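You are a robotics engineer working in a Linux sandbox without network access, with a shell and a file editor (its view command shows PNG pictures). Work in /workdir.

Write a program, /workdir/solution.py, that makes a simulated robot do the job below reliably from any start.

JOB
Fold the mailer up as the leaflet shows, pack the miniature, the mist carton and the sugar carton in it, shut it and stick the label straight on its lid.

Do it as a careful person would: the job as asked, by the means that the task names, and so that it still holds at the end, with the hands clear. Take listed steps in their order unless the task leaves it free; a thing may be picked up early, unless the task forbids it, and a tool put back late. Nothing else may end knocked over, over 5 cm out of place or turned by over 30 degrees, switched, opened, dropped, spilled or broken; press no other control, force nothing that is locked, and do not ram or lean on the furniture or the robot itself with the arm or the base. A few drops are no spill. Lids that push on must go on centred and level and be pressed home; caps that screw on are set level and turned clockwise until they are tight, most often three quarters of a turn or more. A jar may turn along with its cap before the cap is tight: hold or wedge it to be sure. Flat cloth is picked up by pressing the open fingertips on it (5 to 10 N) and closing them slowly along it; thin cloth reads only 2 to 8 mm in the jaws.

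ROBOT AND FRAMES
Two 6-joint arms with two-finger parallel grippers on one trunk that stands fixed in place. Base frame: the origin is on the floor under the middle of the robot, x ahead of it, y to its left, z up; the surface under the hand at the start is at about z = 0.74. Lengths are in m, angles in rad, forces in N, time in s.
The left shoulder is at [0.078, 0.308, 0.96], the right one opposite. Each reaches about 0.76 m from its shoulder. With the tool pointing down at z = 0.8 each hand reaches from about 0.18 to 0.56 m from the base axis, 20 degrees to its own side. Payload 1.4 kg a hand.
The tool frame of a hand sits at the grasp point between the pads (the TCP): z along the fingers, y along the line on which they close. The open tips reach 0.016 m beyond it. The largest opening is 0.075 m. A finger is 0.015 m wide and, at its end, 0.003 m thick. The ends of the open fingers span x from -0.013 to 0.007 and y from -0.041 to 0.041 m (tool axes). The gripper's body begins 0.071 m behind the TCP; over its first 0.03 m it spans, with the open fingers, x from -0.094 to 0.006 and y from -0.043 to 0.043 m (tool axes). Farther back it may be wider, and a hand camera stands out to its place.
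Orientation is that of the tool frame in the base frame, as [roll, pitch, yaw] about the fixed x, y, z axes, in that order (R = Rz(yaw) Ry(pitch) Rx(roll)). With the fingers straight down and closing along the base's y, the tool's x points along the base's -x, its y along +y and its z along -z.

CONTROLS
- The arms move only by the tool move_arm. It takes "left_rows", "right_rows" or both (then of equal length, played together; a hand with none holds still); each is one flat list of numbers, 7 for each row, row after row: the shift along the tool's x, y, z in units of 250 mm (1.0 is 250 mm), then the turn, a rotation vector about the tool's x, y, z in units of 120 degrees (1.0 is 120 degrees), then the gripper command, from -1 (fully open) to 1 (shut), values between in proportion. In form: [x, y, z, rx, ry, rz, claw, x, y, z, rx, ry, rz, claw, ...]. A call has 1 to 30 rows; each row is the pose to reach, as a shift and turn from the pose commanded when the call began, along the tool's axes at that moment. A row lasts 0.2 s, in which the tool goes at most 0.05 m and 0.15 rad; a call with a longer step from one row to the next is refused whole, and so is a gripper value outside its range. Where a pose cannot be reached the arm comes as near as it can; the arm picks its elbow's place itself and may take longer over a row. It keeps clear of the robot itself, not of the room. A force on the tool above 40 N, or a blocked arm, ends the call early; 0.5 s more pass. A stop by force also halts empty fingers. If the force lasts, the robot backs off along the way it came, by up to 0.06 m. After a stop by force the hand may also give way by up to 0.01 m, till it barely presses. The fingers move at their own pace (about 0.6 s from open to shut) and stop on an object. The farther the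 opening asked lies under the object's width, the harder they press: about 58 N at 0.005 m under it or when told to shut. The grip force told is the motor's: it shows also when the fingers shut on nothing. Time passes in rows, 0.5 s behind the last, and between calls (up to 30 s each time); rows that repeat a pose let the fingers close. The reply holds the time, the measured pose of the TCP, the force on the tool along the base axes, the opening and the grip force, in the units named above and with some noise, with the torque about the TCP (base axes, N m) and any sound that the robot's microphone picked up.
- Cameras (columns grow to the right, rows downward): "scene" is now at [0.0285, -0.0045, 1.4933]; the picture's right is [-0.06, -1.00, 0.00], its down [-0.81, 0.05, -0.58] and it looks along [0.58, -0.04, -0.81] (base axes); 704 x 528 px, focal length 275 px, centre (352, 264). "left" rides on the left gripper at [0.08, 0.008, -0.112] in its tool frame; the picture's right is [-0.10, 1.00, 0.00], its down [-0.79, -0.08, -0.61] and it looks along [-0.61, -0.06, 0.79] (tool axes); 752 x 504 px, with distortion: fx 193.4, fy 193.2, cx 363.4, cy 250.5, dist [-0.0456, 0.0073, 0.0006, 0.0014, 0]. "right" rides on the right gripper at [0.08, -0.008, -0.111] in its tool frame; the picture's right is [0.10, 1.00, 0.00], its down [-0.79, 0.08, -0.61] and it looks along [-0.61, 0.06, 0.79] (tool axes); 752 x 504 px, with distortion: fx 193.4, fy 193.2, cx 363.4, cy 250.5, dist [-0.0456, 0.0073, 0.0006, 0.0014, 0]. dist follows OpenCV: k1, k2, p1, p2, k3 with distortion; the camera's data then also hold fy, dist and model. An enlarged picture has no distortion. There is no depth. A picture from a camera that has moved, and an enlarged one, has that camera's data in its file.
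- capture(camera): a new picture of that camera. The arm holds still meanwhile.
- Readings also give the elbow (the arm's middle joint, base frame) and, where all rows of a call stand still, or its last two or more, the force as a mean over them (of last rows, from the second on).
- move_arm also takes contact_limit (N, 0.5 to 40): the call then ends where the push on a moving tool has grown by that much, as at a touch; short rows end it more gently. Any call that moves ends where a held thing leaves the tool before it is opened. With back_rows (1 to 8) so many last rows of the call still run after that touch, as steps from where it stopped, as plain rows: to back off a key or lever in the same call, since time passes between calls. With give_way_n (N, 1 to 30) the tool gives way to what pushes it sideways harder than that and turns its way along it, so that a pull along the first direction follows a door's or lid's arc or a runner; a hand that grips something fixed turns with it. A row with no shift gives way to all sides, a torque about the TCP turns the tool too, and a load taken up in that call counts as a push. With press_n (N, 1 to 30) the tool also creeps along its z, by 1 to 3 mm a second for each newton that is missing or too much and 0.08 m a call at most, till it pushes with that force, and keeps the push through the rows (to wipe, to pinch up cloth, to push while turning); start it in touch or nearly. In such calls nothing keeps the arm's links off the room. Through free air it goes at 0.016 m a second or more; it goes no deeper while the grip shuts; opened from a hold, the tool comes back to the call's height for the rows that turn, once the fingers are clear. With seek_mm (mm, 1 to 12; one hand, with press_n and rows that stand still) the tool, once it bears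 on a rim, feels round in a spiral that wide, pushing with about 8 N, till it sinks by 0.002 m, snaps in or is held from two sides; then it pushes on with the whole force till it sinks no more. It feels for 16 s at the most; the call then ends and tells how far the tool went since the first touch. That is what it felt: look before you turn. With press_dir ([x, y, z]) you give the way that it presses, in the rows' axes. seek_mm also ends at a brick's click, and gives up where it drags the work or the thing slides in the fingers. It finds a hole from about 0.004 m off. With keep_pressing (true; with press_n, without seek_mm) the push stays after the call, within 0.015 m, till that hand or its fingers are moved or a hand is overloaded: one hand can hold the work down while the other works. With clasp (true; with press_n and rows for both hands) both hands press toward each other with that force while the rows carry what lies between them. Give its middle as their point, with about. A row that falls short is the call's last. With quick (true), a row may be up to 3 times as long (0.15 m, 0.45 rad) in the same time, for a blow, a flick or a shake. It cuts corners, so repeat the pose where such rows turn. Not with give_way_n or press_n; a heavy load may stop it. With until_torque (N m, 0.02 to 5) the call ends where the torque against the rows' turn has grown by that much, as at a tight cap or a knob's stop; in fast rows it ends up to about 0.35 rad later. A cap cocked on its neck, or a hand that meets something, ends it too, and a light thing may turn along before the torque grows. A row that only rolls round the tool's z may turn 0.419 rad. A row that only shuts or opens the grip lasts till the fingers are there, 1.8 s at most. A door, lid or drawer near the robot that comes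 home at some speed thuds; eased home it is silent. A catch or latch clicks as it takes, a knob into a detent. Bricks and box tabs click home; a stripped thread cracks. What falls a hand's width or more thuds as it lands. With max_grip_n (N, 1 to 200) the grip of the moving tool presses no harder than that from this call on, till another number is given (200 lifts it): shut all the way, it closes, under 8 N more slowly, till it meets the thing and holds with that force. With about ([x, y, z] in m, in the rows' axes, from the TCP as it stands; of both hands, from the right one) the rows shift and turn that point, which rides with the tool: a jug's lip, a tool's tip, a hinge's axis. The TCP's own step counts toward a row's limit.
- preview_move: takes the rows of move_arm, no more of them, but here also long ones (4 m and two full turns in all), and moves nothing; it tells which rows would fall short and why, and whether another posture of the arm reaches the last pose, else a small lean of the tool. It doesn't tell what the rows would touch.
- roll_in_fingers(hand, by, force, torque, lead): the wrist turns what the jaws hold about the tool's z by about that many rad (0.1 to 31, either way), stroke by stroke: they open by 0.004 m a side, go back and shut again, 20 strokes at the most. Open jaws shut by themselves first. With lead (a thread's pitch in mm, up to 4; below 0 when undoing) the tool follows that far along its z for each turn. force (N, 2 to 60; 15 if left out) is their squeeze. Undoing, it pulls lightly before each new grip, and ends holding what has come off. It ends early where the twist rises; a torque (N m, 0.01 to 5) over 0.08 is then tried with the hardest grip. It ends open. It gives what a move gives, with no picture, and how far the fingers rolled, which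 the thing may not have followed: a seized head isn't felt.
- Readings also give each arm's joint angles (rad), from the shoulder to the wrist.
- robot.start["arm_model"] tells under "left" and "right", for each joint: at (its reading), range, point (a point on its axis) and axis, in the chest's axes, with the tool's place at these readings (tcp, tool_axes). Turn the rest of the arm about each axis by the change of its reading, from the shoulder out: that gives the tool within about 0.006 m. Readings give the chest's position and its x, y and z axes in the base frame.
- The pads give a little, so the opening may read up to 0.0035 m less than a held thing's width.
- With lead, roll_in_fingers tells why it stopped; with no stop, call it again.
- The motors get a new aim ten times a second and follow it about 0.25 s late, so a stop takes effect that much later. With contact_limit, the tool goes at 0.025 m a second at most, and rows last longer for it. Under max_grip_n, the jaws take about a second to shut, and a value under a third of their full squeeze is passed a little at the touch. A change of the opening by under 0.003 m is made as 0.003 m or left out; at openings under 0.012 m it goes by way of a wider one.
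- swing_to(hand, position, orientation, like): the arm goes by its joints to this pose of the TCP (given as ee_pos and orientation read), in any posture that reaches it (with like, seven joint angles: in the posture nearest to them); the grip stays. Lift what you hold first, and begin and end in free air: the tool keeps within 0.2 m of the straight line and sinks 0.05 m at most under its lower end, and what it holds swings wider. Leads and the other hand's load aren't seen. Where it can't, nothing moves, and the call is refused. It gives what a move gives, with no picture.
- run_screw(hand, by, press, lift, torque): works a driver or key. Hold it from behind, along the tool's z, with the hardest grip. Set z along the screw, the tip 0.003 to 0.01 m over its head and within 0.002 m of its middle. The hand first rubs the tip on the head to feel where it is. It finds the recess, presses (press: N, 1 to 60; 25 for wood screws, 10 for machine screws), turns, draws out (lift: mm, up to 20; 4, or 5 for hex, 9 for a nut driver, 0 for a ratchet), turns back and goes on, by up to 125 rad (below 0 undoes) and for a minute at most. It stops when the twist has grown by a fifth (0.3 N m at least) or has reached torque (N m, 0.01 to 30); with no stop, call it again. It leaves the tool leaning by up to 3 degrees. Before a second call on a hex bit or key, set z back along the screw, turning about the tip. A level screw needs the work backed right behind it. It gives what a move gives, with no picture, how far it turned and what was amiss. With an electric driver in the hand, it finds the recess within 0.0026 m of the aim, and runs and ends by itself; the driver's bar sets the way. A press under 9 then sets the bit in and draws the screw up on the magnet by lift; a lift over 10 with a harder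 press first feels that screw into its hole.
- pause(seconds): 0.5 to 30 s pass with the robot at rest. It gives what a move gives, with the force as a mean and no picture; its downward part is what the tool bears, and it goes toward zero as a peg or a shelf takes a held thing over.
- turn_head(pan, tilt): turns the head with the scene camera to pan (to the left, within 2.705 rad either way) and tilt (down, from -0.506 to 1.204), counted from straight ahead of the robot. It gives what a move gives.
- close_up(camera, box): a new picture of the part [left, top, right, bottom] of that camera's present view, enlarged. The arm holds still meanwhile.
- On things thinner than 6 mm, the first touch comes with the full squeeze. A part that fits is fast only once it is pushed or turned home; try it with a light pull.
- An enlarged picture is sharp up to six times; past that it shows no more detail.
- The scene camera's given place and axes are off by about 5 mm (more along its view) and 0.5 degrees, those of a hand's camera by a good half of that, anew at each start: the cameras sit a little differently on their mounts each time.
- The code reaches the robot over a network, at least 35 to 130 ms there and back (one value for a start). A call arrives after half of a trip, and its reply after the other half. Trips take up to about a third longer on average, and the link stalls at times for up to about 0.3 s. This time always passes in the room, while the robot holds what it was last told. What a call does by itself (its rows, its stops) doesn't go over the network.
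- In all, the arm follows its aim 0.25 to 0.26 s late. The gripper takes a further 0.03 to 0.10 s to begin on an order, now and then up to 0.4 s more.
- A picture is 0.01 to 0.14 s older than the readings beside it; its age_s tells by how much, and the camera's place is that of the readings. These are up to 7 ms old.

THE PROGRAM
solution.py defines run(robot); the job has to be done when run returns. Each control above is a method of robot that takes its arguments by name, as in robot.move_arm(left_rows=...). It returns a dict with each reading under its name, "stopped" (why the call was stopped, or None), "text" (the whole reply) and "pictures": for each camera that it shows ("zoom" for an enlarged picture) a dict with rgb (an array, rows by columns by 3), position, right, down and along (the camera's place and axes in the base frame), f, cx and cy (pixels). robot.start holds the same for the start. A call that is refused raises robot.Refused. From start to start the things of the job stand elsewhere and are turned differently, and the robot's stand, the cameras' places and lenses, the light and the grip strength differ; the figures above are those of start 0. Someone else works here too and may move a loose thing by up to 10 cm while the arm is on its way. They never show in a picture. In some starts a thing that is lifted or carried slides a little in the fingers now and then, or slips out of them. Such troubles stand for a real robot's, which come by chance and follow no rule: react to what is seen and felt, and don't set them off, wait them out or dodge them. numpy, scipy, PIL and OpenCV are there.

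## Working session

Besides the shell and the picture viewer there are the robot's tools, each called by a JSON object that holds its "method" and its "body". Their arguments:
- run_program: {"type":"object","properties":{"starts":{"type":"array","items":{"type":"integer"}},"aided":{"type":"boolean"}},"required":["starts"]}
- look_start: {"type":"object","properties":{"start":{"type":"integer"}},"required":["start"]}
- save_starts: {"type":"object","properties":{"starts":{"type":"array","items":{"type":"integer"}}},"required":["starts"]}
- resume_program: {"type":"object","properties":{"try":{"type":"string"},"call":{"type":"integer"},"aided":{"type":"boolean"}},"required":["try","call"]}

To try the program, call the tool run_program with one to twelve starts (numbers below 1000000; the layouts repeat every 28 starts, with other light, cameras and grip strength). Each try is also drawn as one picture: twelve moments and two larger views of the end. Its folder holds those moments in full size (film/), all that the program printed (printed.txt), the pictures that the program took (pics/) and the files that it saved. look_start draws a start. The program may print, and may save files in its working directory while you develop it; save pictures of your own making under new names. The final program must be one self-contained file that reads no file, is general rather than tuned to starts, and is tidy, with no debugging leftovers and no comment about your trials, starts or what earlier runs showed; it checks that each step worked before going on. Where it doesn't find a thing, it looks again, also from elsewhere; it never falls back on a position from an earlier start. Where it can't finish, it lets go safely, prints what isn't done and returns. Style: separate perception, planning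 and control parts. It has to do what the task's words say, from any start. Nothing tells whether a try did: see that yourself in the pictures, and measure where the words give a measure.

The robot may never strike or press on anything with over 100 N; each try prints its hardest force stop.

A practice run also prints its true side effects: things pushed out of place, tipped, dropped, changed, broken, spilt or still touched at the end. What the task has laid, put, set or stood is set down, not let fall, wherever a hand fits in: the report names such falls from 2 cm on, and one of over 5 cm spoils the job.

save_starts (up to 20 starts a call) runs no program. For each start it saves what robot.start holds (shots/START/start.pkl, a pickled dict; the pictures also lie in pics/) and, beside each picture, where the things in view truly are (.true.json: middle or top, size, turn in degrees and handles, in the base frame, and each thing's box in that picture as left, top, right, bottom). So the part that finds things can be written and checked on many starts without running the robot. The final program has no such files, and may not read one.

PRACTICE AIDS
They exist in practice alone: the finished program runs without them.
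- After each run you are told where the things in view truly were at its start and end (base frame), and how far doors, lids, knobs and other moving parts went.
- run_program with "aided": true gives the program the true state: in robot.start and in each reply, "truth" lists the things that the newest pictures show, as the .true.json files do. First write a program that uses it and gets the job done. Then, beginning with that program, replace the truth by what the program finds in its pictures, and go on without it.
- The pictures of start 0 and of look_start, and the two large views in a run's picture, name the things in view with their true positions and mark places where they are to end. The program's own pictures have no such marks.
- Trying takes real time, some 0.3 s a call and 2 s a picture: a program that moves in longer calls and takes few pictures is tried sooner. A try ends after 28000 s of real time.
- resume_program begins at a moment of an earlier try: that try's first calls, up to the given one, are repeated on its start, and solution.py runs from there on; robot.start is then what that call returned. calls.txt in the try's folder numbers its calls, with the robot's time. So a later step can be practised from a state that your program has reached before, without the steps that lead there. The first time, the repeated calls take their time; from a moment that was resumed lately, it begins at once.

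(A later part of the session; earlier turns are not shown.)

{"method": "run_program", "body": {"starts": [288,291,297,316,325,308,309,312,313,314,322,326], "aided": true}}

```text
start 288: the program ran to its end; ended at 1331 s after 1151 calls; force stops 0; side effects: none; picture: runs/098_start288/film.png
truly, at the start (base frame, m): mailer middle [0.329, -0.158, 0.741], turned -113.0 degrees; miniature middle [0.333, 0.326, 0.75], turned -147.0 degrees; mailer inside top [0.333, -0.16, 0.743], turned -113.0 degrees; mist carton middle [0.526, -0.019, 0.748], turned 43.0 degrees; sugar carton middle [0.511, 0.215, 0.748], turned -66.0 degrees; label middle [0.478, -0.415, 0.815], turned -77.0 degrees; mailer back wall middle [0.403, -0.189, 0.741], turned to -0.0 degrees (shut 90.0, open 0.0); mailer right back ear middle [0.358, -0.29, 0.741], turned to 0.0 degrees (shut 90.0, open 0.0); mailer right outer wall middle [0.28, -0.275, 0.741], turned to -0.0 degrees (shut 90.0, open 0.0); mailer right lid wing middle [0.433, -0.317, 0.741], turned to 0.0 degrees (shut 90.0, open 0.0); mailer lid middle [0.475, -0.22, 0.741], turned to -0.0 degrees (shut 90.0, open 0.0); mailer right wall top middle [0.265, -0.309, 0.741], turned to -0.0 degrees (shut 90.0, open 0.0); mailer right front ear middle [0.214, -0.229, 0.741], turned to -0.0 degrees (shut 90.0, open 0.0); mailer front wall middle [0.256, -0.127, 0.741], turned to 0.0 degrees (shut 90.0, open 0.0); mailer right inner wall middle [0.251, -0.342, 0.741], turned to -0.0 degrees (shut 90.0, open 0.0); mailer left back ear middle [0.445, -0.087, 0.741], turned to 0.0 degrees (shut 90.0, open 0.0)
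truly, at the end (base frame, m): mailer middle [0.403, -0.017, 0.741], turned -85.0 degrees; mist carton middle [0.407, -0.017, 0.771], turned -86.0 degrees; sugar carton middle [0.401, -0.012, 0.788], turned -87.0 degrees; label middle [0.401, -0.024, 0.808], turned -86.0 degrees; label feeder middle [0.527, -0.404, 0.777], turned -77.0 degrees
truly, parts that move: mailer back wall turns from 90 (shut) to 0 (open) degrees: -0 at the start, -0 to 91.2 on the way, 91.1 at the end; mailer right back ear turns from 90 (shut) to 0 (open) degrees: 0 at the start, 0 to 165.3 on the way, 89.4 at the end; mailer right outer wall turns from 90 (shut) to 0 (open) degrees: -0 at the start, -0 to 90 on the way, 89.6 at the end; mailer right lid wing turns from 90 (shut) to 0 (open) degrees: 0 at the start, 0 to 172 on the way, 100.6 at the end; mailer lid turns from 90 (shut) to 0 (open) degrees: -0 at the start, -49.3 to 91.5 on the way, 91.5 at the end; mailer right wall top turns from 90 (shut) to 0 (open) degrees: -0 at the start, -0.1 to 98.2 on the way, 82 at the end; mailer right front ear turns from 90 (shut) to 0 (open) degrees: -0 at the start, -24.9 to 154.9 on the way, 89.4 at the end; mailer front wall turns from 90 (shut) to 0 (open) degrees: 0 at the start, 0 to 145.5 on the way, 89.2 at the end
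last state 1151 t 1331.2

start 291: the program ran to its end; ended at 1309 s after 1184 calls; force stops 0; side effects: none; picture: runs/098_start291/film.png
truly, at the start (base frame, m): mailer middle [0.357, -0.059, 0.741], turned 57.0 degrees; miniature middle [0.247, 0.242, 0.75], turned 112.0 degrees; mailer inside top [0.354, -0.057, 0.743], turned 57.0 degrees; mist carton middle [0.348, 0.162, 0.748], turned -57.0 degrees; sugar carton middle [0.371, 0.279, 0.748], turned -129.0 degrees; label middle [0.27, -0.424, 0.815], turned -57.0 degrees; mailer right lid wing middle [0.283, 0.116, 0.741], turned to 0.0 degrees (shut 90.0, open 0.0); mailer right back ear middle [0.352, 0.076, 0.741], turned to 0.0 degrees (shut 90.0, open 0.0); mailer right inner wall middle [0.466, 0.108, 0.741], turned to -0.0 degrees (shut 90.0, open 0.0); mailer right wall top middle [0.447, 0.078, 0.741], turned to -0.0 degrees (shut 90.0, open 0.0); mailer right outer wall middle [0.426, 0.047, 0.741], turned to -0.0 degrees (shut 90.0, open 0.0); mailer left back ear middle [0.231, -0.109, 0.741], turned to 0.0 degrees (shut 90.0, open 0.0); mailer back wall middle [0.29, -0.015, 0.741], turned to -0.0 degrees (shut 90.0, open 0.0); mailer left lid wing middle [0.167, -0.063, 0.741], turned to 0.0 degrees (shut 90.0, open 0.0); mailer left outer wall middle [0.288, -0.166, 0.741], turned to -0.0 degrees (shut 90.0, open 0.0); mailer lid middle [0.224, 0.027, 0.741], turned to -0.0 degrees (shut 90.0, open 0.0)
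truly, at the end (base frame, m): mailer middle [0.415, -0.035, 0.741], turned -86.0 degrees; sugar carton middle [0.413, -0.034, 0.788], turned 94.0 degrees; label middle [0.414, -0.04, 0.808], turned -86.0 degrees; label feeder middle [0.312, -0.396, 0.777], turned -57.0 degrees
truly, parts that move: mailer right lid wing turns from 90 (shut) to 0 (open) degrees: 0 at the start, -0.1 to 172 on the way, 102.8 at the end; mailer right back ear turns from 90 (shut) to 0 (open) degrees: 0 at the start, 0 to 168.1 on the way, 89.4 at the end; mailer right inner wall turns from 90 (shut) to 0 (open) degrees: -0 at the start, -0 to 110.3 on the way, 97.2 at the end; mailer right wall top turns from 90 (shut) to 0 (open) degrees: -0 at the start, -0.2 to 98 on the way, 82.1 at the end; mailer right outer wall turns from 90 (shut) to 0 (open) degrees: -0 at the start, -0 to 90 on the way, 89.6 at the end; mailer left back ear turns from 90 (shut) to 0 (open) degrees: 0 at the start, 0 to 162.2 on the way, 90 at the end; mailer back wall turns from 90 (shut) to 0 (open) degrees: -0 at the start, -0 to 91.2 on the way, 91.1 at the end; mailer left lid wing turns from 90 (shut) to 0 (open) degrees: 0 at the start, -0.7 to 172 on the way, 100.6 at the end
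last state 1184 t 1309.1

start 297: the program ran to its end; ended at 1217 s after 1109 calls; force stops 0; side effects: none; picture: runs/098_start297/film.png
truly, at the start (base frame, m): mailer middle [0.29, -0.065, 0.741], turned -95.0 degrees; miniature middle [0.416, 0.206, 0.75], turned -114.0 degrees; mailer inside top [0.294, -0.065, 0.743], turned -95.0 degrees; mist carton middle [0.286, 0.259, 0.748], turned -9.0 degrees; sugar carton middle [0.22, 0.12, 0.748], turned 94.0 degrees; label middle [0.299, -0.44, 0.815], turned -81.0 degrees; mailer left wall top middle [0.304, 0.099, 0.741], turned to -0.0 degrees (shut 90.0, open 0.0); mailer left inner wall middle [0.307, 0.134, 0.741], turned to -0.0 degrees (shut 90.0, open 0.0); mailer left outer wall middle [0.301, 0.062, 0.741], turned to -0.0 degrees (shut 90.0, open 0.0); mailer right outer wall middle [0.279, -0.191, 0.741], turned to -0.0 degrees (shut 90.0, open 0.0); mailer right back ear middle [0.359, -0.181, 0.741], turned to 0.0 degrees (shut 90.0, open 0.0); mailer left back ear middle [0.378, 0.038, 0.741], turned to 0.0 degrees (shut 90.0, open 0.0); mailer back wall middle [0.37, -0.072, 0.741], turned to -0.0 degrees (shut 90.0, open 0.0); mailer right wall top middle [0.276, -0.228, 0.741], turned to -0.0 degrees (shut 90.0, open 0.0); mailer left front ear middle [0.222, 0.052, 0.741], turned to -0.0 degrees (shut 90.0, open 0.0); mailer right front ear middle [0.203, -0.168, 0.741], turned to -0.0 degrees (shut 90.0, open 0.0)
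truly, at the end (base frame, m): sugar carton middle [0.394, 0.025, 0.788], turned 101.0 degrees; label middle [0.397, 0.014, 0.808], turned -80.0 degrees; label feeder middle [0.348, -0.432, 0.777], turned -81.0 degrees
truly, parts that move: mailer left wall top turns from 90 (shut) to 0 (open) degrees: -0 at the start, -0.2 to 98 on the way, 94.7 at the end; mailer left inner wall turns from 90 (shut) to 0 (open) degrees: -0 at the start, -0 to 110 on the way, 84.6 at the end; mailer left outer wall turns from 90 (shut) to 0 (open) degrees: -0 at the start, -5.6 to 90.4 on the way, 89.6 at the end; mailer right outer wall turns from 90 (shut) to 0 (open) degrees: -0 at the start, -0 to 90 on the way, 89.6 at the end; mailer right back ear turns from 90 (shut) to 0 (open) degrees: 0 at the start, 0 to 161 on the way, 89.4 at the end; mailer left back ear turns from 90 (shut) to 0 (open) degrees: 0 at the start, 0 to 166.2 on the way, 89.4 at the end; mailer back wall turns from 90 (shut) to 0 (open) degrees: -0 at the start, -0 to 91.2 on the way, 91.1 at the end; mailer right wall top turns from 90 (shut) to 0 (open) degrees: -0 at the start, -0.1 to 97.9 on the way, 82 at the end
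last state 1109 t 1216.6

start 316: the program ran to its end; ended at 1179 s after 1057 calls; force stops 0; side effects: none; picture: runs/098_start316/film.png
truly, at the start (base frame, m): mailer middle [0.329, -0.158, 0.741], turned -113.0 degrees; miniature middle [0.333, 0.326, 0.75], turned -147.0 degrees; mailer inside top [0.333, -0.16, 0.743], turned -113.0 degrees; mist carton middle [0.526, -0.019, 0.748], turned 43.0 degrees; sugar carton middle [0.511, 0.215, 0.748], turned -66.0 degrees; label middle [0.478, -0.415, 0.815], turned -77.0 degrees; mailer front wall middle [0.256, -0.127, 0.741], turned to 0.0 degrees (shut 90.0, open 0.0); mailer left front ear middle [0.3, -0.026, 0.741], turned to -0.0 degrees (shut 90.0, open 0.0); mailer right front ear middle [0.214, -0.229, 0.741], turned to -0.0 degrees (shut 90.0, open 0.0); mailer right outer wall middle [0.28, -0.275, 0.741], turned to -0.0 degrees (shut 90.0, open 0.0); mailer back wall middle [0.403, -0.189, 0.741], turned to -0.0 degrees (shut 90.0, open 0.0); mailer right wall top middle [0.265, -0.309, 0.741], turned to -0.0 degrees (shut 90.0, open 0.0); mailer left wall top middle [0.394, -0.007, 0.741], turned to -0.0 degrees (shut 90.0, open 0.0); mailer left inner wall middle [0.408, 0.026, 0.741], turned to -0.0 degrees (shut 90.0, open 0.0); mailer right back ear middle [0.358, -0.29, 0.741], turned to 0.0 degrees (shut 90.0, open 0.0); mailer left outer wall middle [0.379, -0.041, 0.741], turned to -0.0 degrees (shut 90.0, open 0.0)
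truly, at the end (base frame, m): mailer middle [0.405, -0.018, 0.741], turned -77.0 degrees; mist carton middle [0.408, -0.019, 0.771], turned -78.0 degrees; sugar carton middle [0.401, -0.015, 0.788], turned -78.0 degrees; label middle [0.408, -0.02, 0.808], turned -78.0 degrees; label feeder middle [0.527, -0.404, 0.777], turned -77.0 degrees
truly, parts that move: mailer front wall turns from 90 (shut) to 0 (open) degrees: 0 at the start, 0 to 150.1 on the way, 89.2 at the end; mailer left front ear turns from 90 (shut) to 0 (open) degrees: -0 at the start, -40.8 to 153.7 on the way, 89.4 at the end; mailer right front ear turns from 90 (shut) to 0 (open) degrees: -0 at the start, -40.8 to 153.7 on the way, 89.4 at the end; mailer right outer wall turns from 90 (shut) to 0 (open) degrees: -0 at the start, -0 to 90.3 on the way, 89.6 at the end; mailer back wall turns from 90 (shut) to 0 (open) degrees: -0 at the start, -0.1 to 91.2 on the way, 91.1 at the end; mailer right wall top turns from 90 (shut) to 0 (open) degrees: -0 at the start, -0.1 to 99.1 on the way, 81.9 at the end; mailer left wall top turns from 90 (shut) to 0 (open) degrees: -0 at the start, -0.1 to 99 on the way, 94.7 at the end; mailer left inner wall turns from 90 (shut) to 0 (open) degrees: -0 at the start, -0 to 110.1 on the way, 84.6 at the end
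last state 1057 t 1178.4

start 325: the program ran to its end; ended at 1299 s after 1204 calls; force stops 0; side effects: none; picture: runs/098_start325/film.png
truly, at the start (base frame, m): mailer middle [0.29, -0.065, 0.741], turned -95.0 degrees; miniature middle [0.416, 0.206, 0.75], turned -114.0 degrees; mailer inside top [0.294, -0.065, 0.743], turned -95.0 degrees; mist carton middle [0.286, 0.259, 0.748], turned -9.0 degrees; sugar carton middle [0.22, 0.12, 0.748], turned 94.0 degrees; label middle [0.299, -0.44, 0.815], turned -81.0 degrees; mailer left inner wall middle [0.307, 0.134, 0.741], turned to -0.0 degrees (shut 90.0, open 0.0); mailer left wall top middle [0.304, 0.099, 0.741], turned to -0.0 degrees (shut 90.0, open 0.0); mailer left outer wall middle [0.301, 0.062, 0.741], turned to -0.0 degrees (shut 90.0, open 0.0); mailer right outer wall middle [0.279, -0.191, 0.741], turned to -0.0 degrees (shut 90.0, open 0.0); mailer right back ear middle [0.359, -0.181, 0.741], turned to 0.0 degrees (shut 90.0, open 0.0); mailer back wall middle [0.37, -0.072, 0.741], turned to -0.0 degrees (shut 90.0, open 0.0); mailer left back ear middle [0.378, 0.038, 0.741], turned to 0.0 degrees (shut 90.0, open 0.0); mailer left front ear middle [0.222, 0.052, 0.741], turned to -0.0 degrees (shut 90.0, open 0.0); mailer right wall top middle [0.276, -0.228, 0.741], turned to -0.0 degrees (shut 90.0, open 0.0); mailer right front ear middle [0.203, -0.168, 0.741], turned to -0.0 degrees (shut 90.0, open 0.0)
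truly, at the end (base frame, m): mailer middle [0.42, -0.03, 0.741], turned -83.0 degrees; mist carton middle [0.418, -0.031, 0.771], turned -85.0 degrees; sugar carton middle [0.417, -0.028, 0.788], turned 95.0 degrees; label middle [0.422, -0.036, 0.808], turned -84.0 degrees; label feeder middle [0.348, -0.432, 0.777], turned -81.0 degrees
truly, parts that move: mailer left inner wall turns from 90 (shut) to 0 (open) degrees: -0 at the start, -0 to 110.2 on the way, 84.6 at the end; mailer left wall top turns from 90 (shut) to 0 (open) degrees: -0 at the start, -0.2 to 98 on the way, 94.8 at the end; mailer left outer wall turns from 90 (shut) to 0 (open) degrees: -0 at the start, -4.2 to 90.4 on the way, 89.6 at the end; mailer right outer wall turns from 90 (shut) to 0 (open) degrees: -0 at the start, -0 to 90 on the way, 89.6 at the end; mailer right back ear turns from 90 (shut) to 0 (open) degrees: 0 at the start, 0 to 161 on the way, 89.4 at the end; mailer back wall turns from 90 (shut) to 0 (open) degrees: -0 at the start, -0 to 91.2 on the way, 91.1 at the end; mailer left back ear turns from 90 (shut) to 0 (open) degrees: 0 at the start, 0 to 171.8 on the way, 89.4 at the end; mailer left front ear turns from 90 (shut) to 0 (open) degrees: -0 at the start, -28 to 153.1 on the way, 89.4 at the end
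last state 1204 t 1299.0

start 308: the program ran to its end; ended at 1146 s after 1089 calls; force stops 0; side effects: none; picture: runs/098_start308/film.png
truly, at the start (base frame, m): mailer middle [0.472, -0.188, 0.741], turned -115.0 degrees; miniature middle [0.372, 0.128, 0.75], turned 23.0 degrees; mailer inside top [0.476, -0.19, 0.743], turned -115.0 degrees; mist carton middle [0.47, 0.213, 0.748], turned -78.0 degrees; sugar carton middle [0.559, 0.101, 0.748], turned -76.0 degrees; label middle [0.55, -0.471, 0.815], turned -84.0 degrees; mailer right front ear middle [0.354, -0.254, 0.741], turned to -0.0 degrees (shut 90.0, open 0.0); mailer right outer wall middle [0.418, -0.303, 0.741], turned to -0.0 degrees (shut 90.0, open 0.0); mailer right wall top middle [0.402, -0.336, 0.741], turned to -0.0 degrees (shut 90.0, open 0.0); mailer front wall middle [0.4, -0.154, 0.741], turned to 0.0 degrees (shut 90.0, open 0.0); mailer right inner wall middle [0.387, -0.368, 0.741], turned to -0.0 degrees (shut 90.0, open 0.0); mailer right back ear middle [0.496, -0.321, 0.741], turned to 0.0 degrees (shut 90.0, open 0.0); mailer back wall middle [0.544, -0.222, 0.741], turned to -0.0 degrees (shut 90.0, open 0.0); mailer left front ear middle [0.448, -0.055, 0.741], turned to -0.0 degrees (shut 90.0, open 0.0); mailer right lid wing middle [0.569, -0.351, 0.741], turned to 0.0 degrees (shut 90.0, open 0.0); mailer left outer wall middle [0.526, -0.073, 0.741], turned to -0.0 degrees (shut 90.0, open 0.0)
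truly, at the end (base frame, m): sugar carton middle [0.419, -0.029, 0.788], turned -88.0 degrees; label middle [0.426, -0.033, 0.809], turned -87.0 degrees; label feeder middle [0.6, -0.466, 0.777], turned -84.0 degrees
truly, parts that move: mailer right front ear turns from 90 (shut) to 0 (open) degrees: -0 at the start, -28.7 to 151.9 on the way, 89.4 at the end; mailer right outer wall turns from 90 (shut) to 0 (open) degrees: -0 at the start, -0 to 90.3 on the way, 89.6 at the end; mailer right wall top turns from 90 (shut) to 0 (open) degrees: -0 at the start, -0.1 to 99.3 on the way, 82.1 at the end; mailer front wall turns from 90 (shut) to 0 (open) degrees: 0 at the start, 0 to 147.3 on the way, 89.2 at the end; mailer right inner wall turns from 90 (shut) to 0 (open) degrees: -0 at the start, -0 to 108.8 on the way, 97.2 at the end; mailer right back ear turns from 90 (shut) to 0 (open) degrees: 0 at the start, 0 to 167.6 on the way, 89.4 at the end; mailer back wall turns from 90 (shut) to 0 (open) degrees: -0 at the start, -0.1 to 91.2 on the way, 91.1 at the end; mailer left front ear turns from 90 (shut) to 0 (open) degrees: -0 at the start, -28.9 to 152.8 on the way, 89.4 at the end
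last state 1089 t 1145.6

start 309: the program ran to its end; ended at 1159 s after 1076 calls; force stops 0; side effects: none; picture: runs/098_start309/film.png
truly, at the start (base frame, m): mailer middle [0.46, 0.029, 0.741], turned -130.0 degrees; miniature middle [0.349, 0.379, 0.75], turned 31.0 degrees; mailer inside top [0.463, 0.027, 0.743], turned -130.0 degrees; mist carton middle [0.401, 0.246, 0.748], turned -131.0 degrees; sugar carton middle [0.541, 0.383, 0.748], turned 162.0 degrees; label middle [0.324, -0.42, 0.815], turned -65.0 degrees; mailer right inner wall middle [0.332, -0.125, 0.741], turned to -0.0 degrees (shut 90.0, open 0.0); mailer right wall top middle [0.355, -0.097, 0.741], turned to -0.0 degrees (shut 90.0, open 0.0); mailer right outer wall middle [0.379, -0.069, 0.741], turned to -0.0 degrees (shut 90.0, open 0.0); mailer right front ear middle [0.329, -0.006, 0.741], turned to -0.0 degrees (shut 90.0, open 0.0); mailer right back ear middle [0.45, -0.106, 0.741], turned to 0.0 degrees (shut 90.0, open 0.0); mailer front wall middle [0.398, 0.08, 0.741], turned to -0.0 degrees (shut 90.0, open 0.0); mailer right lid wing middle [0.513, -0.153, 0.741], turned to 0.0 degrees (shut 90.0, open 0.0); mailer back wall middle [0.521, -0.022, 0.741], turned to -0.0 degrees (shut 90.0, open 0.0); mailer left front ear middle [0.469, 0.164, 0.741], turned to -0.0 degrees (shut 90.0, open 0.0); mailer lid middle [0.582, -0.072, 0.741], turned to -0.0 degrees (shut 90.0, open 0.0)
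truly, at the end (base frame, m): mailer middle [0.422, -0.019, 0.741], turned -85.0 degrees; sugar carton middle [0.421, -0.015, 0.788], turned 94.0 degrees; label middle [0.421, -0.02, 0.808], turned -85.0 degrees; label feeder middle [0.369, -0.399, 0.777], turned -65.0 degrees
truly, parts that move: mailer right inner wall turns from 90 (shut) to 0 (open) degrees: -0 at the start, -0 to 110.3 on the way, 98.2 at the end; mailer right wall top turns from 90 (shut) to 0 (open) degrees: -0 at the start, -0.1 to 98.5 on the way, 81.1 at the end; mailer right outer wall turns from 90 (shut) to 0 (open) degrees: -0 at the start, -0 to 90 on the way, 89.6 at the end; mailer right front ear turns from 90 (shut) to 0 (open) degrees: -0 at the start, -26.7 to 157 on the way, 89.4 at the end; mailer right back ear turns from 90 (shut) to 0 (open) degrees: 0 at the start, 0 to 159.6 on the way, 89.4 at the end; mailer front wall turns from 90 (shut) to 0 (open) degrees: -0 at the start, -0 to 146.1 on the way, 89.2 at the end; mailer right lid wing turns from 90 (shut) to 0 (open) degrees: 0 at the start, 0 to 172 on the way, 100.6 at the end; mailer back wall turns from 90 (shut) to 0 (open) degrees: -0 at the start, -0.1 to 91.1 on the way, 91.1 at the end
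last state 1076 t 1158.9

start 312: the program ran to its end; ended at 1277 s after 1172 calls; force stops 0; side effects: none; picture: runs/098_start312/film.png
truly, at the start (base frame, m): mailer middle [0.42, -0.05, 0.741], turned -95.0 degrees; miniature middle [0.465, 0.323, 0.75], turned -29.0 degrees; mailer inside top [0.424, -0.051, 0.743], turned -95.0 degrees; mist carton middle [0.565, 0.154, 0.748], turned 82.0 degrees; sugar carton middle [0.587, 0.311, 0.748], turned 28.0 degrees; label middle [0.551, -0.352, 0.815], turned -90.0 degrees; mailer right front ear middle [0.332, -0.153, 0.741], turned to -0.0 degrees (shut 90.0, open 0.0); mailer front wall middle [0.341, -0.043, 0.741], turned to -0.0 degrees (shut 90.0, open 0.0); mailer left front ear middle [0.352, 0.067, 0.741], turned to -0.0 degrees (shut 90.0, open 0.0); mailer right outer wall middle [0.409, -0.177, 0.741], turned to -0.0 degrees (shut 90.0, open 0.0); mailer left wall top middle [0.435, 0.113, 0.741], turned to -0.0 degrees (shut 90.0, open 0.0); mailer left inner wall middle [0.439, 0.149, 0.741], turned to -0.0 degrees (shut 90.0, open 0.0); mailer right wall top middle [0.406, -0.213, 0.741], turned to -0.0 degrees (shut 90.0, open 0.0); mailer left outer wall middle [0.432, 0.076, 0.741], turned to -0.0 degrees (shut 90.0, open 0.0); mailer right inner wall middle [0.402, -0.249, 0.741], turned to -0.0 degrees (shut 90.0, open 0.0); mailer right back ear middle [0.489, -0.167, 0.741], turned to 0.0 degrees (shut 90.0, open 0.0)
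truly, at the end (base frame, m): mailer middle [0.407, 0.008, 0.741], turned -75.0 degrees; sugar carton middle [0.404, 0.015, 0.788], turned -74.0 degrees; label middle [0.409, 0.005, 0.808], turned -76.0 degrees
truly, parts that move: mailer right front ear turns from 90 (shut) to 0 (open) degrees: -0 at the start, -22.1 to 154.9 on the way, 89.4 at the end; mailer front wall turns from 90 (shut) to 0 (open) degrees: -0 at the start, -0 to 144.4 on the way, 89.2 at the end; mailer left front ear turns from 90 (shut) to 0 (open) degrees: -0 at the start, -22.3 to 151.2 on the way, 89.4 at the end; mailer right outer wall turns from 90 (shut) to 0 (open) degrees: -0 at the start, -0 to 90 on the way, 89.7 at the end; mailer left wall top turns from 90 (shut) to 0 (open) degrees: -0 at the start, -0.1 to 97.2 on the way, 94.7 at the end; mailer left inner wall turns from 90 (shut) to 0 (open) degrees: -0 at the start, -0 to 110.1 on the way, 84.6 at the end; mailer right wall top turns from 90 (shut) to 0 (open) degrees: -0 at the start, -0.1 to 98.3 on the way, 81 at the end; mailer left outer wall turns from 90 (shut) to 0 (open) degrees: -0 at the start, -5.3 to 90.4 on the way, 89.6 at the end
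last state 1172 t 1276.8

start 313: the program ran to its end; ended at 1204 s after 1066 calls; force stops 0; side effects: none; picture: runs/098_start313/film.png
truly, at the start (base frame, m): mailer middle [0.425, -0.045, 0.741], turned -96.0 degrees; miniature middle [0.374, 0.265, 0.75], turned -5.0 degrees; mailer inside top [0.429, -0.045, 0.743], turned -96.0 degrees; mist carton middle [0.59, 0.196, 0.748], turned -11.0 degrees; sugar carton middle [0.428, 0.373, 0.748], turned 153.0 degrees; label middle [0.407, -0.37, 0.815], turned -101.0 degrees; mailer right front ear middle [0.336, -0.147, 0.741], turned to -0.0 degrees (shut 90.0, open 0.0); mailer front wall middle [0.346, -0.037, 0.741], turned to 0.0 degrees (shut 90.0, open 0.0); mailer right outer wall middle [0.412, -0.171, 0.741], turned to -0.0 degrees (shut 90.0, open 0.0); mailer right wall top middle [0.409, -0.208, 0.741], turned to -0.0 degrees (shut 90.0, open 0.0); mailer left front ear middle [0.358, 0.072, 0.741], turned to -0.0 degrees (shut 90.0, open 0.0); mailer right inner wall middle [0.405, -0.244, 0.741], turned to -0.0 degrees (shut 90.0, open 0.0); mailer right back ear middle [0.492, -0.162, 0.741], turned to 0.0 degrees (shut 90.0, open 0.0); mailer back wall middle [0.505, -0.053, 0.741], turned to -0.0 degrees (shut 90.0, open 0.0); mailer left inner wall middle [0.444, 0.154, 0.741], turned to -0.0 degrees (shut 90.0, open 0.0); mailer left wall top middle [0.441, 0.118, 0.741], turned to -0.0 degrees (shut 90.0, open 0.0)
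truly, at the end (base frame, m): mailer middle [0.416, -0.008, 0.741], turned -85.0 degrees; mist carton middle [0.417, -0.003, 0.771], turned -82.0 degrees; sugar carton middle [0.417, -0.005, 0.788], turned 98.0 degrees; label middle [0.418, -0.01, 0.808], turned -85.0 degrees; label feeder middle [0.456, -0.38, 0.777], turned -101.0 degrees
truly, parts that move: mailer right front ear turns from 90 (shut) to 0 (open) degrees: -0 at the start, -27.9 to 157.4 on the way, 89.4 at the end; mailer front wall turns from 90 (shut) to 0 (open) degrees: 0 at the start, 0 to 146.6 on the way, 89.2 at the end; mailer right outer wall turns from 90 (shut) to 0 (open) degrees: -0 at the start, -0 to 90.3 on the way, 89.6 at the end; mailer right wall top turns from 90 (shut) to 0 (open) degrees: -0 at the start, -0.1 to 99.2 on the way, 82 at the end; mailer left front ear turns from 90 (shut) to 0 (open) degrees: -0 at the start, -27.9 to 154.5 on the way, 89.4 at the end; mailer right inner wall turns from 90 (shut) to 0 (open) degrees: -0 at the start, -0 to 109.2 on the way, 97.3 at the end; mailer right back ear turns from 90 (shut) to 0 (open) degrees: 0 at the start, 0 to 162.6 on the way, 89.4 at the end; mailer back wall turns from 90 (shut) to 0 (open) degrees: -0 at the start, -0.1 to 91.2 on the way, 91.1 at the end
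last state 1066 t 1204.0

start 314: the program ran to its end; ended at 1195 s after 1099 calls; force stops 0; side effects: none; picture: runs/098_start314/film.png
truly, at the start (base frame, m): mailer middle [0.391, 0.004, 0.741], turned -79.0 degrees; miniature middle [0.311, 0.311, 0.75], turned 66.0 degrees; mailer inside top [0.394, 0.005, 0.743], turned -79.0 degrees; mist carton middle [0.449, 0.299, 0.748], turned 33.0 degrees; sugar carton middle [0.46, 0.407, 0.748], turned -5.0 degrees; label middle [0.321, -0.308, 0.815], turned -105.0 degrees; mailer front wall middle [0.312, -0.011, 0.741], turned to 0.0 degrees (shut 90.0, open 0.0); mailer right front ear middle [0.335, -0.119, 0.741], turned to -0.0 degrees (shut 90.0, open 0.0); mailer left front ear middle [0.293, 0.097, 0.741], turned to -0.0 degrees (shut 90.0, open 0.0); mailer right outer wall middle [0.415, -0.121, 0.741], turned to -0.0 degrees (shut 90.0, open 0.0); mailer left outer wall middle [0.366, 0.129, 0.741], turned to -0.0 degrees (shut 90.0, open 0.0); mailer left inner wall middle [0.352, 0.2, 0.741], turned to -0.0 degrees (shut 90.0, open 0.0); mailer right wall top middle [0.422, -0.157, 0.741], turned to -0.0 degrees (shut 90.0, open 0.0); mailer back wall middle [0.469, 0.019, 0.741], turned to -0.0 degrees (shut 90.0, open 0.0); mailer left wall top middle [0.359, 0.165, 0.741], turned to -0.0 degrees (shut 90.0, open 0.0); mailer right back ear middle [0.489, -0.089, 0.741], turned to 0.0 degrees (shut 90.0, open 0.0)
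truly, at the end (base frame, m): mailer middle [0.438, -0.02, 0.741], turned -84.0 degrees; sugar carton middle [0.434, -0.018, 0.788], turned -84.0 degrees; label middle [0.433, -0.022, 0.808], turned -83.0 degrees; label feeder middle [0.369, -0.321, 0.777], turned -105.0 degrees
truly, parts that move: mailer front wall turns from 90 (shut) to 0 (open) degrees: 0 at the start, 0 to 145.3 on the way, 89.2 at the end; mailer right front ear turns from 90 (shut) to 0 (open) degrees: -0 at the start, -24.5 to 155.8 on the way, 89.4 at the end; mailer left front ear turns from 90 (shut) to 0 (open) degrees: -0 at the start, -24.7 to 153 on the way, 89.4 at the end; mailer right outer wall turns from 90 (shut) to 0 (open) degrees: -0 at the start, -0 to 90.3 on the way, 89.6 at the end; mailer left outer wall turns from 90 (shut) to 0 (open) degrees: -0 at the start, -5.7 to 90.4 on the way, 89.6 at the end; mailer left inner wall turns from 90 (shut) to 0 (open) degrees: -0 at the start, -0 to 110.2 on the way, 84.6 at the end; mailer right wall top turns from 90 (shut) to 0 (open) degrees: -0 at the start, -0.1 to 99 on the way, 81.5 at the end; mailer back wall turns from 90 (shut) to 0 (open) degrees: -0 at the start, -0.1 to 91.2 on the way, 91.1 at the end
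last state 1099 t 1194.4

start 322: the program ran to its end; ended at 1151 s after 1088 calls; force stops 0; side effects: none; picture: runs/098_start322/film.png
truly, at the start (base frame, m): mailer middle [0.388, -0.042, 0.741], turned -101.0 degrees; miniature middle [0.346, 0.261, 0.75], turned 169.0 degrees; mailer inside top [0.392, -0.042, 0.743], turned -101.0 degrees; mist carton middle [0.539, 0.128, 0.748], turned -150.0 degrees; sugar carton middle [0.463, 0.273, 0.748], turned 73.0 degrees; label middle [0.547, -0.418, 0.815], turned -63.0 degrees; mailer right front ear middle [0.29, -0.134, 0.741], turned to -0.0 degrees (shut 90.0, open 0.0); mailer right outer wall middle [0.363, -0.166, 0.741], turned to -0.0 degrees (shut 90.0, open 0.0); mailer right wall top middle [0.356, -0.202, 0.741], turned to -0.0 degrees (shut 90.0, open 0.0); mailer front wall middle [0.31, -0.026, 0.741], turned to 0.0 degrees (shut 90.0, open 0.0); mailer right inner wall middle [0.349, -0.238, 0.741], turned to -0.0 degrees (shut 90.0, open 0.0); mailer right back ear middle [0.443, -0.165, 0.741], turned to 0.0 degrees (shut 90.0, open 0.0); mailer back wall middle [0.467, -0.057, 0.741], turned to -0.0 degrees (shut 90.0, open 0.0); mailer left front ear middle [0.333, 0.082, 0.741], turned to -0.0 degrees (shut 90.0, open 0.0); mailer left wall top middle [0.42, 0.119, 0.741], turned to -0.0 degrees (shut 90.0, open 0.0); mailer left inner wall middle [0.427, 0.154, 0.741], turned to -0.0 degrees (shut 90.0, open 0.0)
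truly, at the end (base frame, m): mailer middle [0.396, 0.004, 0.741], turned -73.0 degrees; sugar carton middle [0.396, 0.004, 0.788], turned 108.0 degrees; label middle [0.398, 0.002, 0.808], turned -73.0 degrees; label feeder middle [0.591, -0.395, 0.777], turned -63.0 degrees
truly, parts that move: mailer right front ear turns from 90 (shut) to 0 (open) degrees: -0 at the start, -21.7 to 155.8 on the way, 89.4 at the end; mailer right outer wall turns from 90 (shut) to 0 (open) degrees: -0 at the start, -0 to 90 on the way, 89.6 at the end; mailer right wall top turns from 90 (shut) to 0 (open) degrees: -0 at the start, -0.1 to 98.4 on the way, 82.2 at the end; mailer front wall turns from 90 (shut) to 0 (open) degrees: 0 at the start, 0 to 144.3 on the way, 89.2 at the end; mailer right inner wall turns from 90 (shut) to 0 (open) degrees: -0 at the start, -0 to 110.2 on the way, 97.2 at the end; mailer right back ear turns from 90 (shut) to 0 (open) degrees: 0 at the start, 0 to 165.2 on the way, 89.4 at the end; mailer back wall turns from 90 (shut) to 0 (open) degrees: -0 at the start, -0 to 91.2 on the way, 91.1 at the end; mailer left front ear turns from 90 (shut) to 0 (open) degrees: -0 at the start, -21.9 to 155.1 on the way, 89.4 at the end
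last state 1088 t 1151.3

start 326: the program ran to its end; ended at 1210 s after 1142 calls; force stops 0; side effects: none; picture: runs/098_start326/film.png
truly, at the start (base frame, m): mailer middle [0.381, -0.032, 0.741], turned -90.0 degrees; miniature middle [0.473, 0.344, 0.75], turned -97.0 degrees; mailer inside top [0.385, -0.032, 0.743], turned -90.0 degrees; mist carton middle [0.583, 0.349, 0.748], turned -86.0 degrees; sugar carton middle [0.518, 0.23, 0.748], turned 171.0 degrees; label middle [0.421, -0.379, 0.815], turned -108.0 degrees; mailer front wall middle [0.302, -0.032, 0.741], turned to 0.0 degrees (shut 90.0, open 0.0); mailer right front ear middle [0.302, -0.142, 0.741], turned to -0.0 degrees (shut 90.0, open 0.0); mailer left front ear middle [0.304, 0.078, 0.741], turned to -0.0 degrees (shut 90.0, open 0.0); mailer right outer wall middle [0.381, -0.159, 0.741], turned to -0.0 degrees (shut 90.0, open 0.0); mailer right wall top middle [0.38, -0.196, 0.741], turned to -0.0 degrees (shut 90.0, open 0.0); mailer left outer wall middle [0.382, 0.095, 0.741], turned to -0.0 degrees (shut 90.0, open 0.0); mailer back wall middle [0.462, -0.033, 0.741], turned to -0.0 degrees (shut 90.0, open 0.0); mailer right inner wall middle [0.38, -0.232, 0.741], turned to -0.0 degrees (shut 90.0, open 0.0); mailer right back ear middle [0.459, -0.143, 0.741], turned to 0.0 degrees (shut 90.0, open 0.0); mailer left wall top middle [0.382, 0.132, 0.741], turned to -0.0 degrees (shut 90.0, open 0.0)
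truly, at the end (base frame, m): mailer middle [0.421, -0.038, 0.741], turned -86.0 degrees; miniature middle [0.421, -0.033, 0.753], turned -86.0 degrees; mailer inside top [0.425, -0.037, 0.743], turned -86.0 degrees; mist carton middle [0.42, -0.034, 0.771], turned -86.0 degrees; sugar carton middle [0.417, -0.036, 0.788], turned 94.0 degrees; label middle [0.424, -0.041, 0.808], turned -85.0 degrees; label feeder middle [0.469, -0.394, 0.777], turned -108.0 degrees
truly, parts that move: mailer front wall turns from 90 (shut) to 0 (open) degrees: 0 at the start, 0 to 147.1 on the way, 89.2 at the end; mailer right front ear turns from 90 (shut) to 0 (open) degrees: -0 at the start, -27.9 to 155.8 on the way, 89.4 at the end; mailer left front ear turns from 90 (shut) to 0 (open) degrees: -0 at the start, -27.9 to 153.4 on the way, 89.6 at the end; mailer right outer wall turns from 90 (shut) to 0 (open) degrees: -0 at the start, -0 to 90 on the way, 89.6 at the end; mailer right wall top turns from 90 (shut) to 0 (open) degrees: -0 at the start, -0.1 to 98.3 on the way, 82 at the end; mailer left outer wall turns from 90 (shut) to 0 (open) degrees: -0 at the start, -5.9 to 90.4 on the way, 89.6 at the end; mailer back wall turns from 90 (shut) to 0 (open) degrees: -0 at the start, -0.3 to 91.2 on the way, 91.1 at the end; mailer right inner wall turns from 90 (shut) to 0 (open) degrees: -0 at the start, -0 to 110.4 on the way, 97.3 at the end
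last state 1142 t 1210.0
```

```bash
cd /workdir && cp -r src dev/src_098 && cat dev/scan.py && python3 dev/scan.py 098 2>&1 | cut -c1-220 | head -70
```

```text
# scan.py RUN : notable lines of each start's out.txt
import sys,glob,re
for d in sorted(glob.glob(f'/workdir/runs/{sys.argv[1]}_start*'),key=lambda d:int(d.split('start')[-1])):
    step=None; out=[]; lost=0
    for l in open(d+'/out.txt'):
        l=l.rstrip()
        if l.startswith('=='):
            k=l.split()[1]
            if k==step: out.append(f'[{k}] RETRY')
            step=k; continue
        m=re.search(r'obs.*\|(-?\d+),(-?\d+),(-?\d+)',l); mv=re.search(r'moved (-?\d+),(-?\d+),(-?\d+)',l)
        big=lambda m,a,b: m and (max(abs(int(m[1])),abs(int(m[2])))>a or abs(int(m[3]))>b)
        if (re.match(r'[a-zA-Z]',l) and not l.startswith('last')) or 'MIS' in l or ('STOP' in l and 'left the tool' not in l) or 'unseen' in l or big(m,3 if step not in('13','14') else 5,2) or big(mv,12,6) or ('heard' in l and 'click' not in l):
            out.append(f'[{step}] '+re.sub(r'\w+=-?\d+ ','',l.strip())[:110])
        if 'MIS 0.' in l and float(l.split('MIS ')[1])>0.15: lost+=1
        if lost>1: break
    print(d.split('/')[-1],'|',' ; '.join(out)[:int(sys.argv[2]) if len(sys.argv)>2 else 700])
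098_start288 | [0] 181 obs moved 18,-0,-3
098_start291 | [0] 133 obs moved 26,3,19 ; [0] 205 obs moved -4,17,12
098_start297 | [0] making room: the carton has slipped out of the fingers ; [13] 1054 obs moved -7,11,8
098_start308 | [0] 183 obs moved 18,17,-5
098_start309 | [0] 131 obs moved -1,4,-7 ; [3] 382 obs moved -13,5,-4
098_start312 | [0] making room: the mist carton cannot be picked up
098_start313 | [7] packing the miniature: the carton has slipped out of the fingers ; [7] RETRY
098_start314 | 
098_start316 | [0] 142 obs moved 16,0,-2
098_start322 | [13] 1033 obs moved -7,9,7
098_start325 | 
098_start326 | [13] shutting the lid: the flap does not go in ; [13] 1014 obs MIS 0.24 ; [13] RETRY
```

View /workdir/runs/098_start297/film.png

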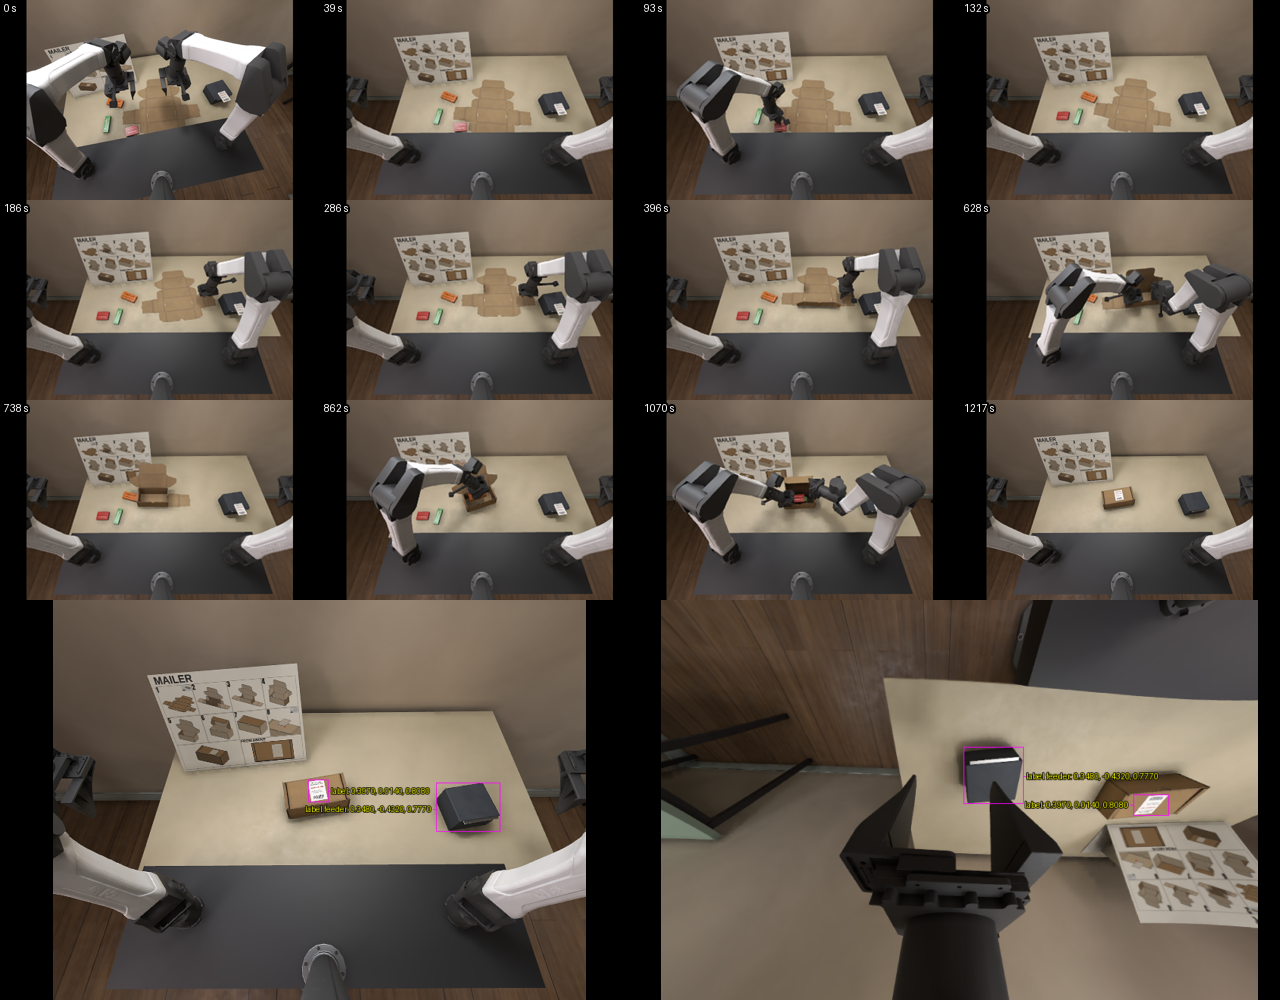

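```bash
cd /workdir && cat dev/o.sh; sh dev/o.sh 098 312 0 0 | cut -c1-200 | head -50; echo ----; sh dev/o.sh 098 326 12 13 | cut -c1-230
```

```text
#!/bin/bash
# usage: o.sh run start firststep [laststep] [width]
e=$(( ${4:-98} + 1 )); echo "--- $2"; sed -n "/^== $3 /,\$p" /workdir/runs/$1_start$2/out.txt | sed "/^== $e /,\$d" | grep -v 'places\|felt' | cut -c1-${5:-170}
--- 312
== 0 the left back ear state71 t=87
#75 take mist carton lean 0 [  4. -82.   0.]
making room: the mist carton cannot be picked up
#185 slid 5/5 to [ 0.428 -0.06 ] -90
 186 park |-1,-2,-3
 189 park |-1,-2,-3
 208 edge L(e -4,-1,1 L -7,-0,-3 w41) 
   lag/extra  -1/0.1 -3/-0.2 0/0.0 -4/-0.3
 217 lifted L(e -5,1,2 L -6,-0,-3 w41) beL=36 
 228 behind L(e -6,0,3 L -3,0,-1 w30) beL=23 
   lag/extra  -1/0.2 -0/0.3 2/0.6 1/0.6 -3/0.3 -1/0.3 -0/0.2 -1/0.0 1/0.2 2/0.5 0/0.6 -2/0.1 1/0.6
 255 over L(e 3,-1,-0 L -2,1,-4 w30) beL=160 
 261 park beL=95 
 269 obs beL~94
----
--- 326
== 12 the tuck flap state887 t=961
#897 drawn 6/6 to [ 0.415 -0.04 ] -90
 902 park |-6,-1,1
 905 obs moved -6,-1,1
 922 folded R(e -0,-1,1 L 1,-1,1 w2) Lid=-23 Fl=96 
 926 park Fl=55 
 935 park Lid=-20 
 938 obs Fl~48
== 13 shutting the lid state938 t=1027
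 952 side top 7 L(e 2,0,-1 L -2,0,-9 w30) 
 955 side top 13 L(e 3,-1,-3 L -3,1,-15 w30) 
 958 side top 20 L(e 4,-4,-6 L -2,1,-21 w30) 
   lag/extra  -2/-0.1 2/0.2 -6/-0.4 1/-0.1 -1/-0.5 1/-0.3 4/0.1 2/0.5 6/-1.0 10/-1.0 10/-1.0 19/-1.0 19/-1.0 19/-1.0
 992 tucked R(e -8,26,18 L -0,3,-2 w72) Lid=17 Fl=65 
shutting the lid: the flap does not go in
 1003 obs Fl~48
 1010 SEARCH
 1012 SEARCH
 1014 obs MIS 0.24
 1015 obs Lid~20 Fl~15
== 13 shutting the lid state1015 t=1081
 1018 obs Fl~15
 1025 side top 7 L(e 0,-0,1 L -2,0,-8 w30) 
 1028 side top 13 L(e 1,-2,-1 L -2,0,-14 w30) 
 1031 side top 20 L(e 2,-5,-4 L -2,0,-21 w30) 
 1032 obs Fl~15
   lag/extra  -8/-0.6 -4/-0.8 -6/-1.0 -4/-1.0 -3/-1.0 -3/-1.0 -1/-1.0 4/-0.2 2/0.2 2/0.5
 1057 tucked R(e 4,3,2 L -1,7,-4 w72) Lid=58 Fl=115 
 1060 astride R(e 3,8,3 L -1,2,-7 w55) Fl=112 |1,6,3
 1063 67 R(e 3,11,1 L -1,-2,-7 w66) Fl=109 |1,6,3
   lag/extra  -1/-1.0 -2/-1.0 -1/-1.0
 1076 home R(e 4,7,-6 L -1,-2,-17 w67) Lid=92 Fl=88 |1,6,3
 1079 park |1,6,3
 1082 park |1,6,3
 1085 obs moved 1,4,4
```

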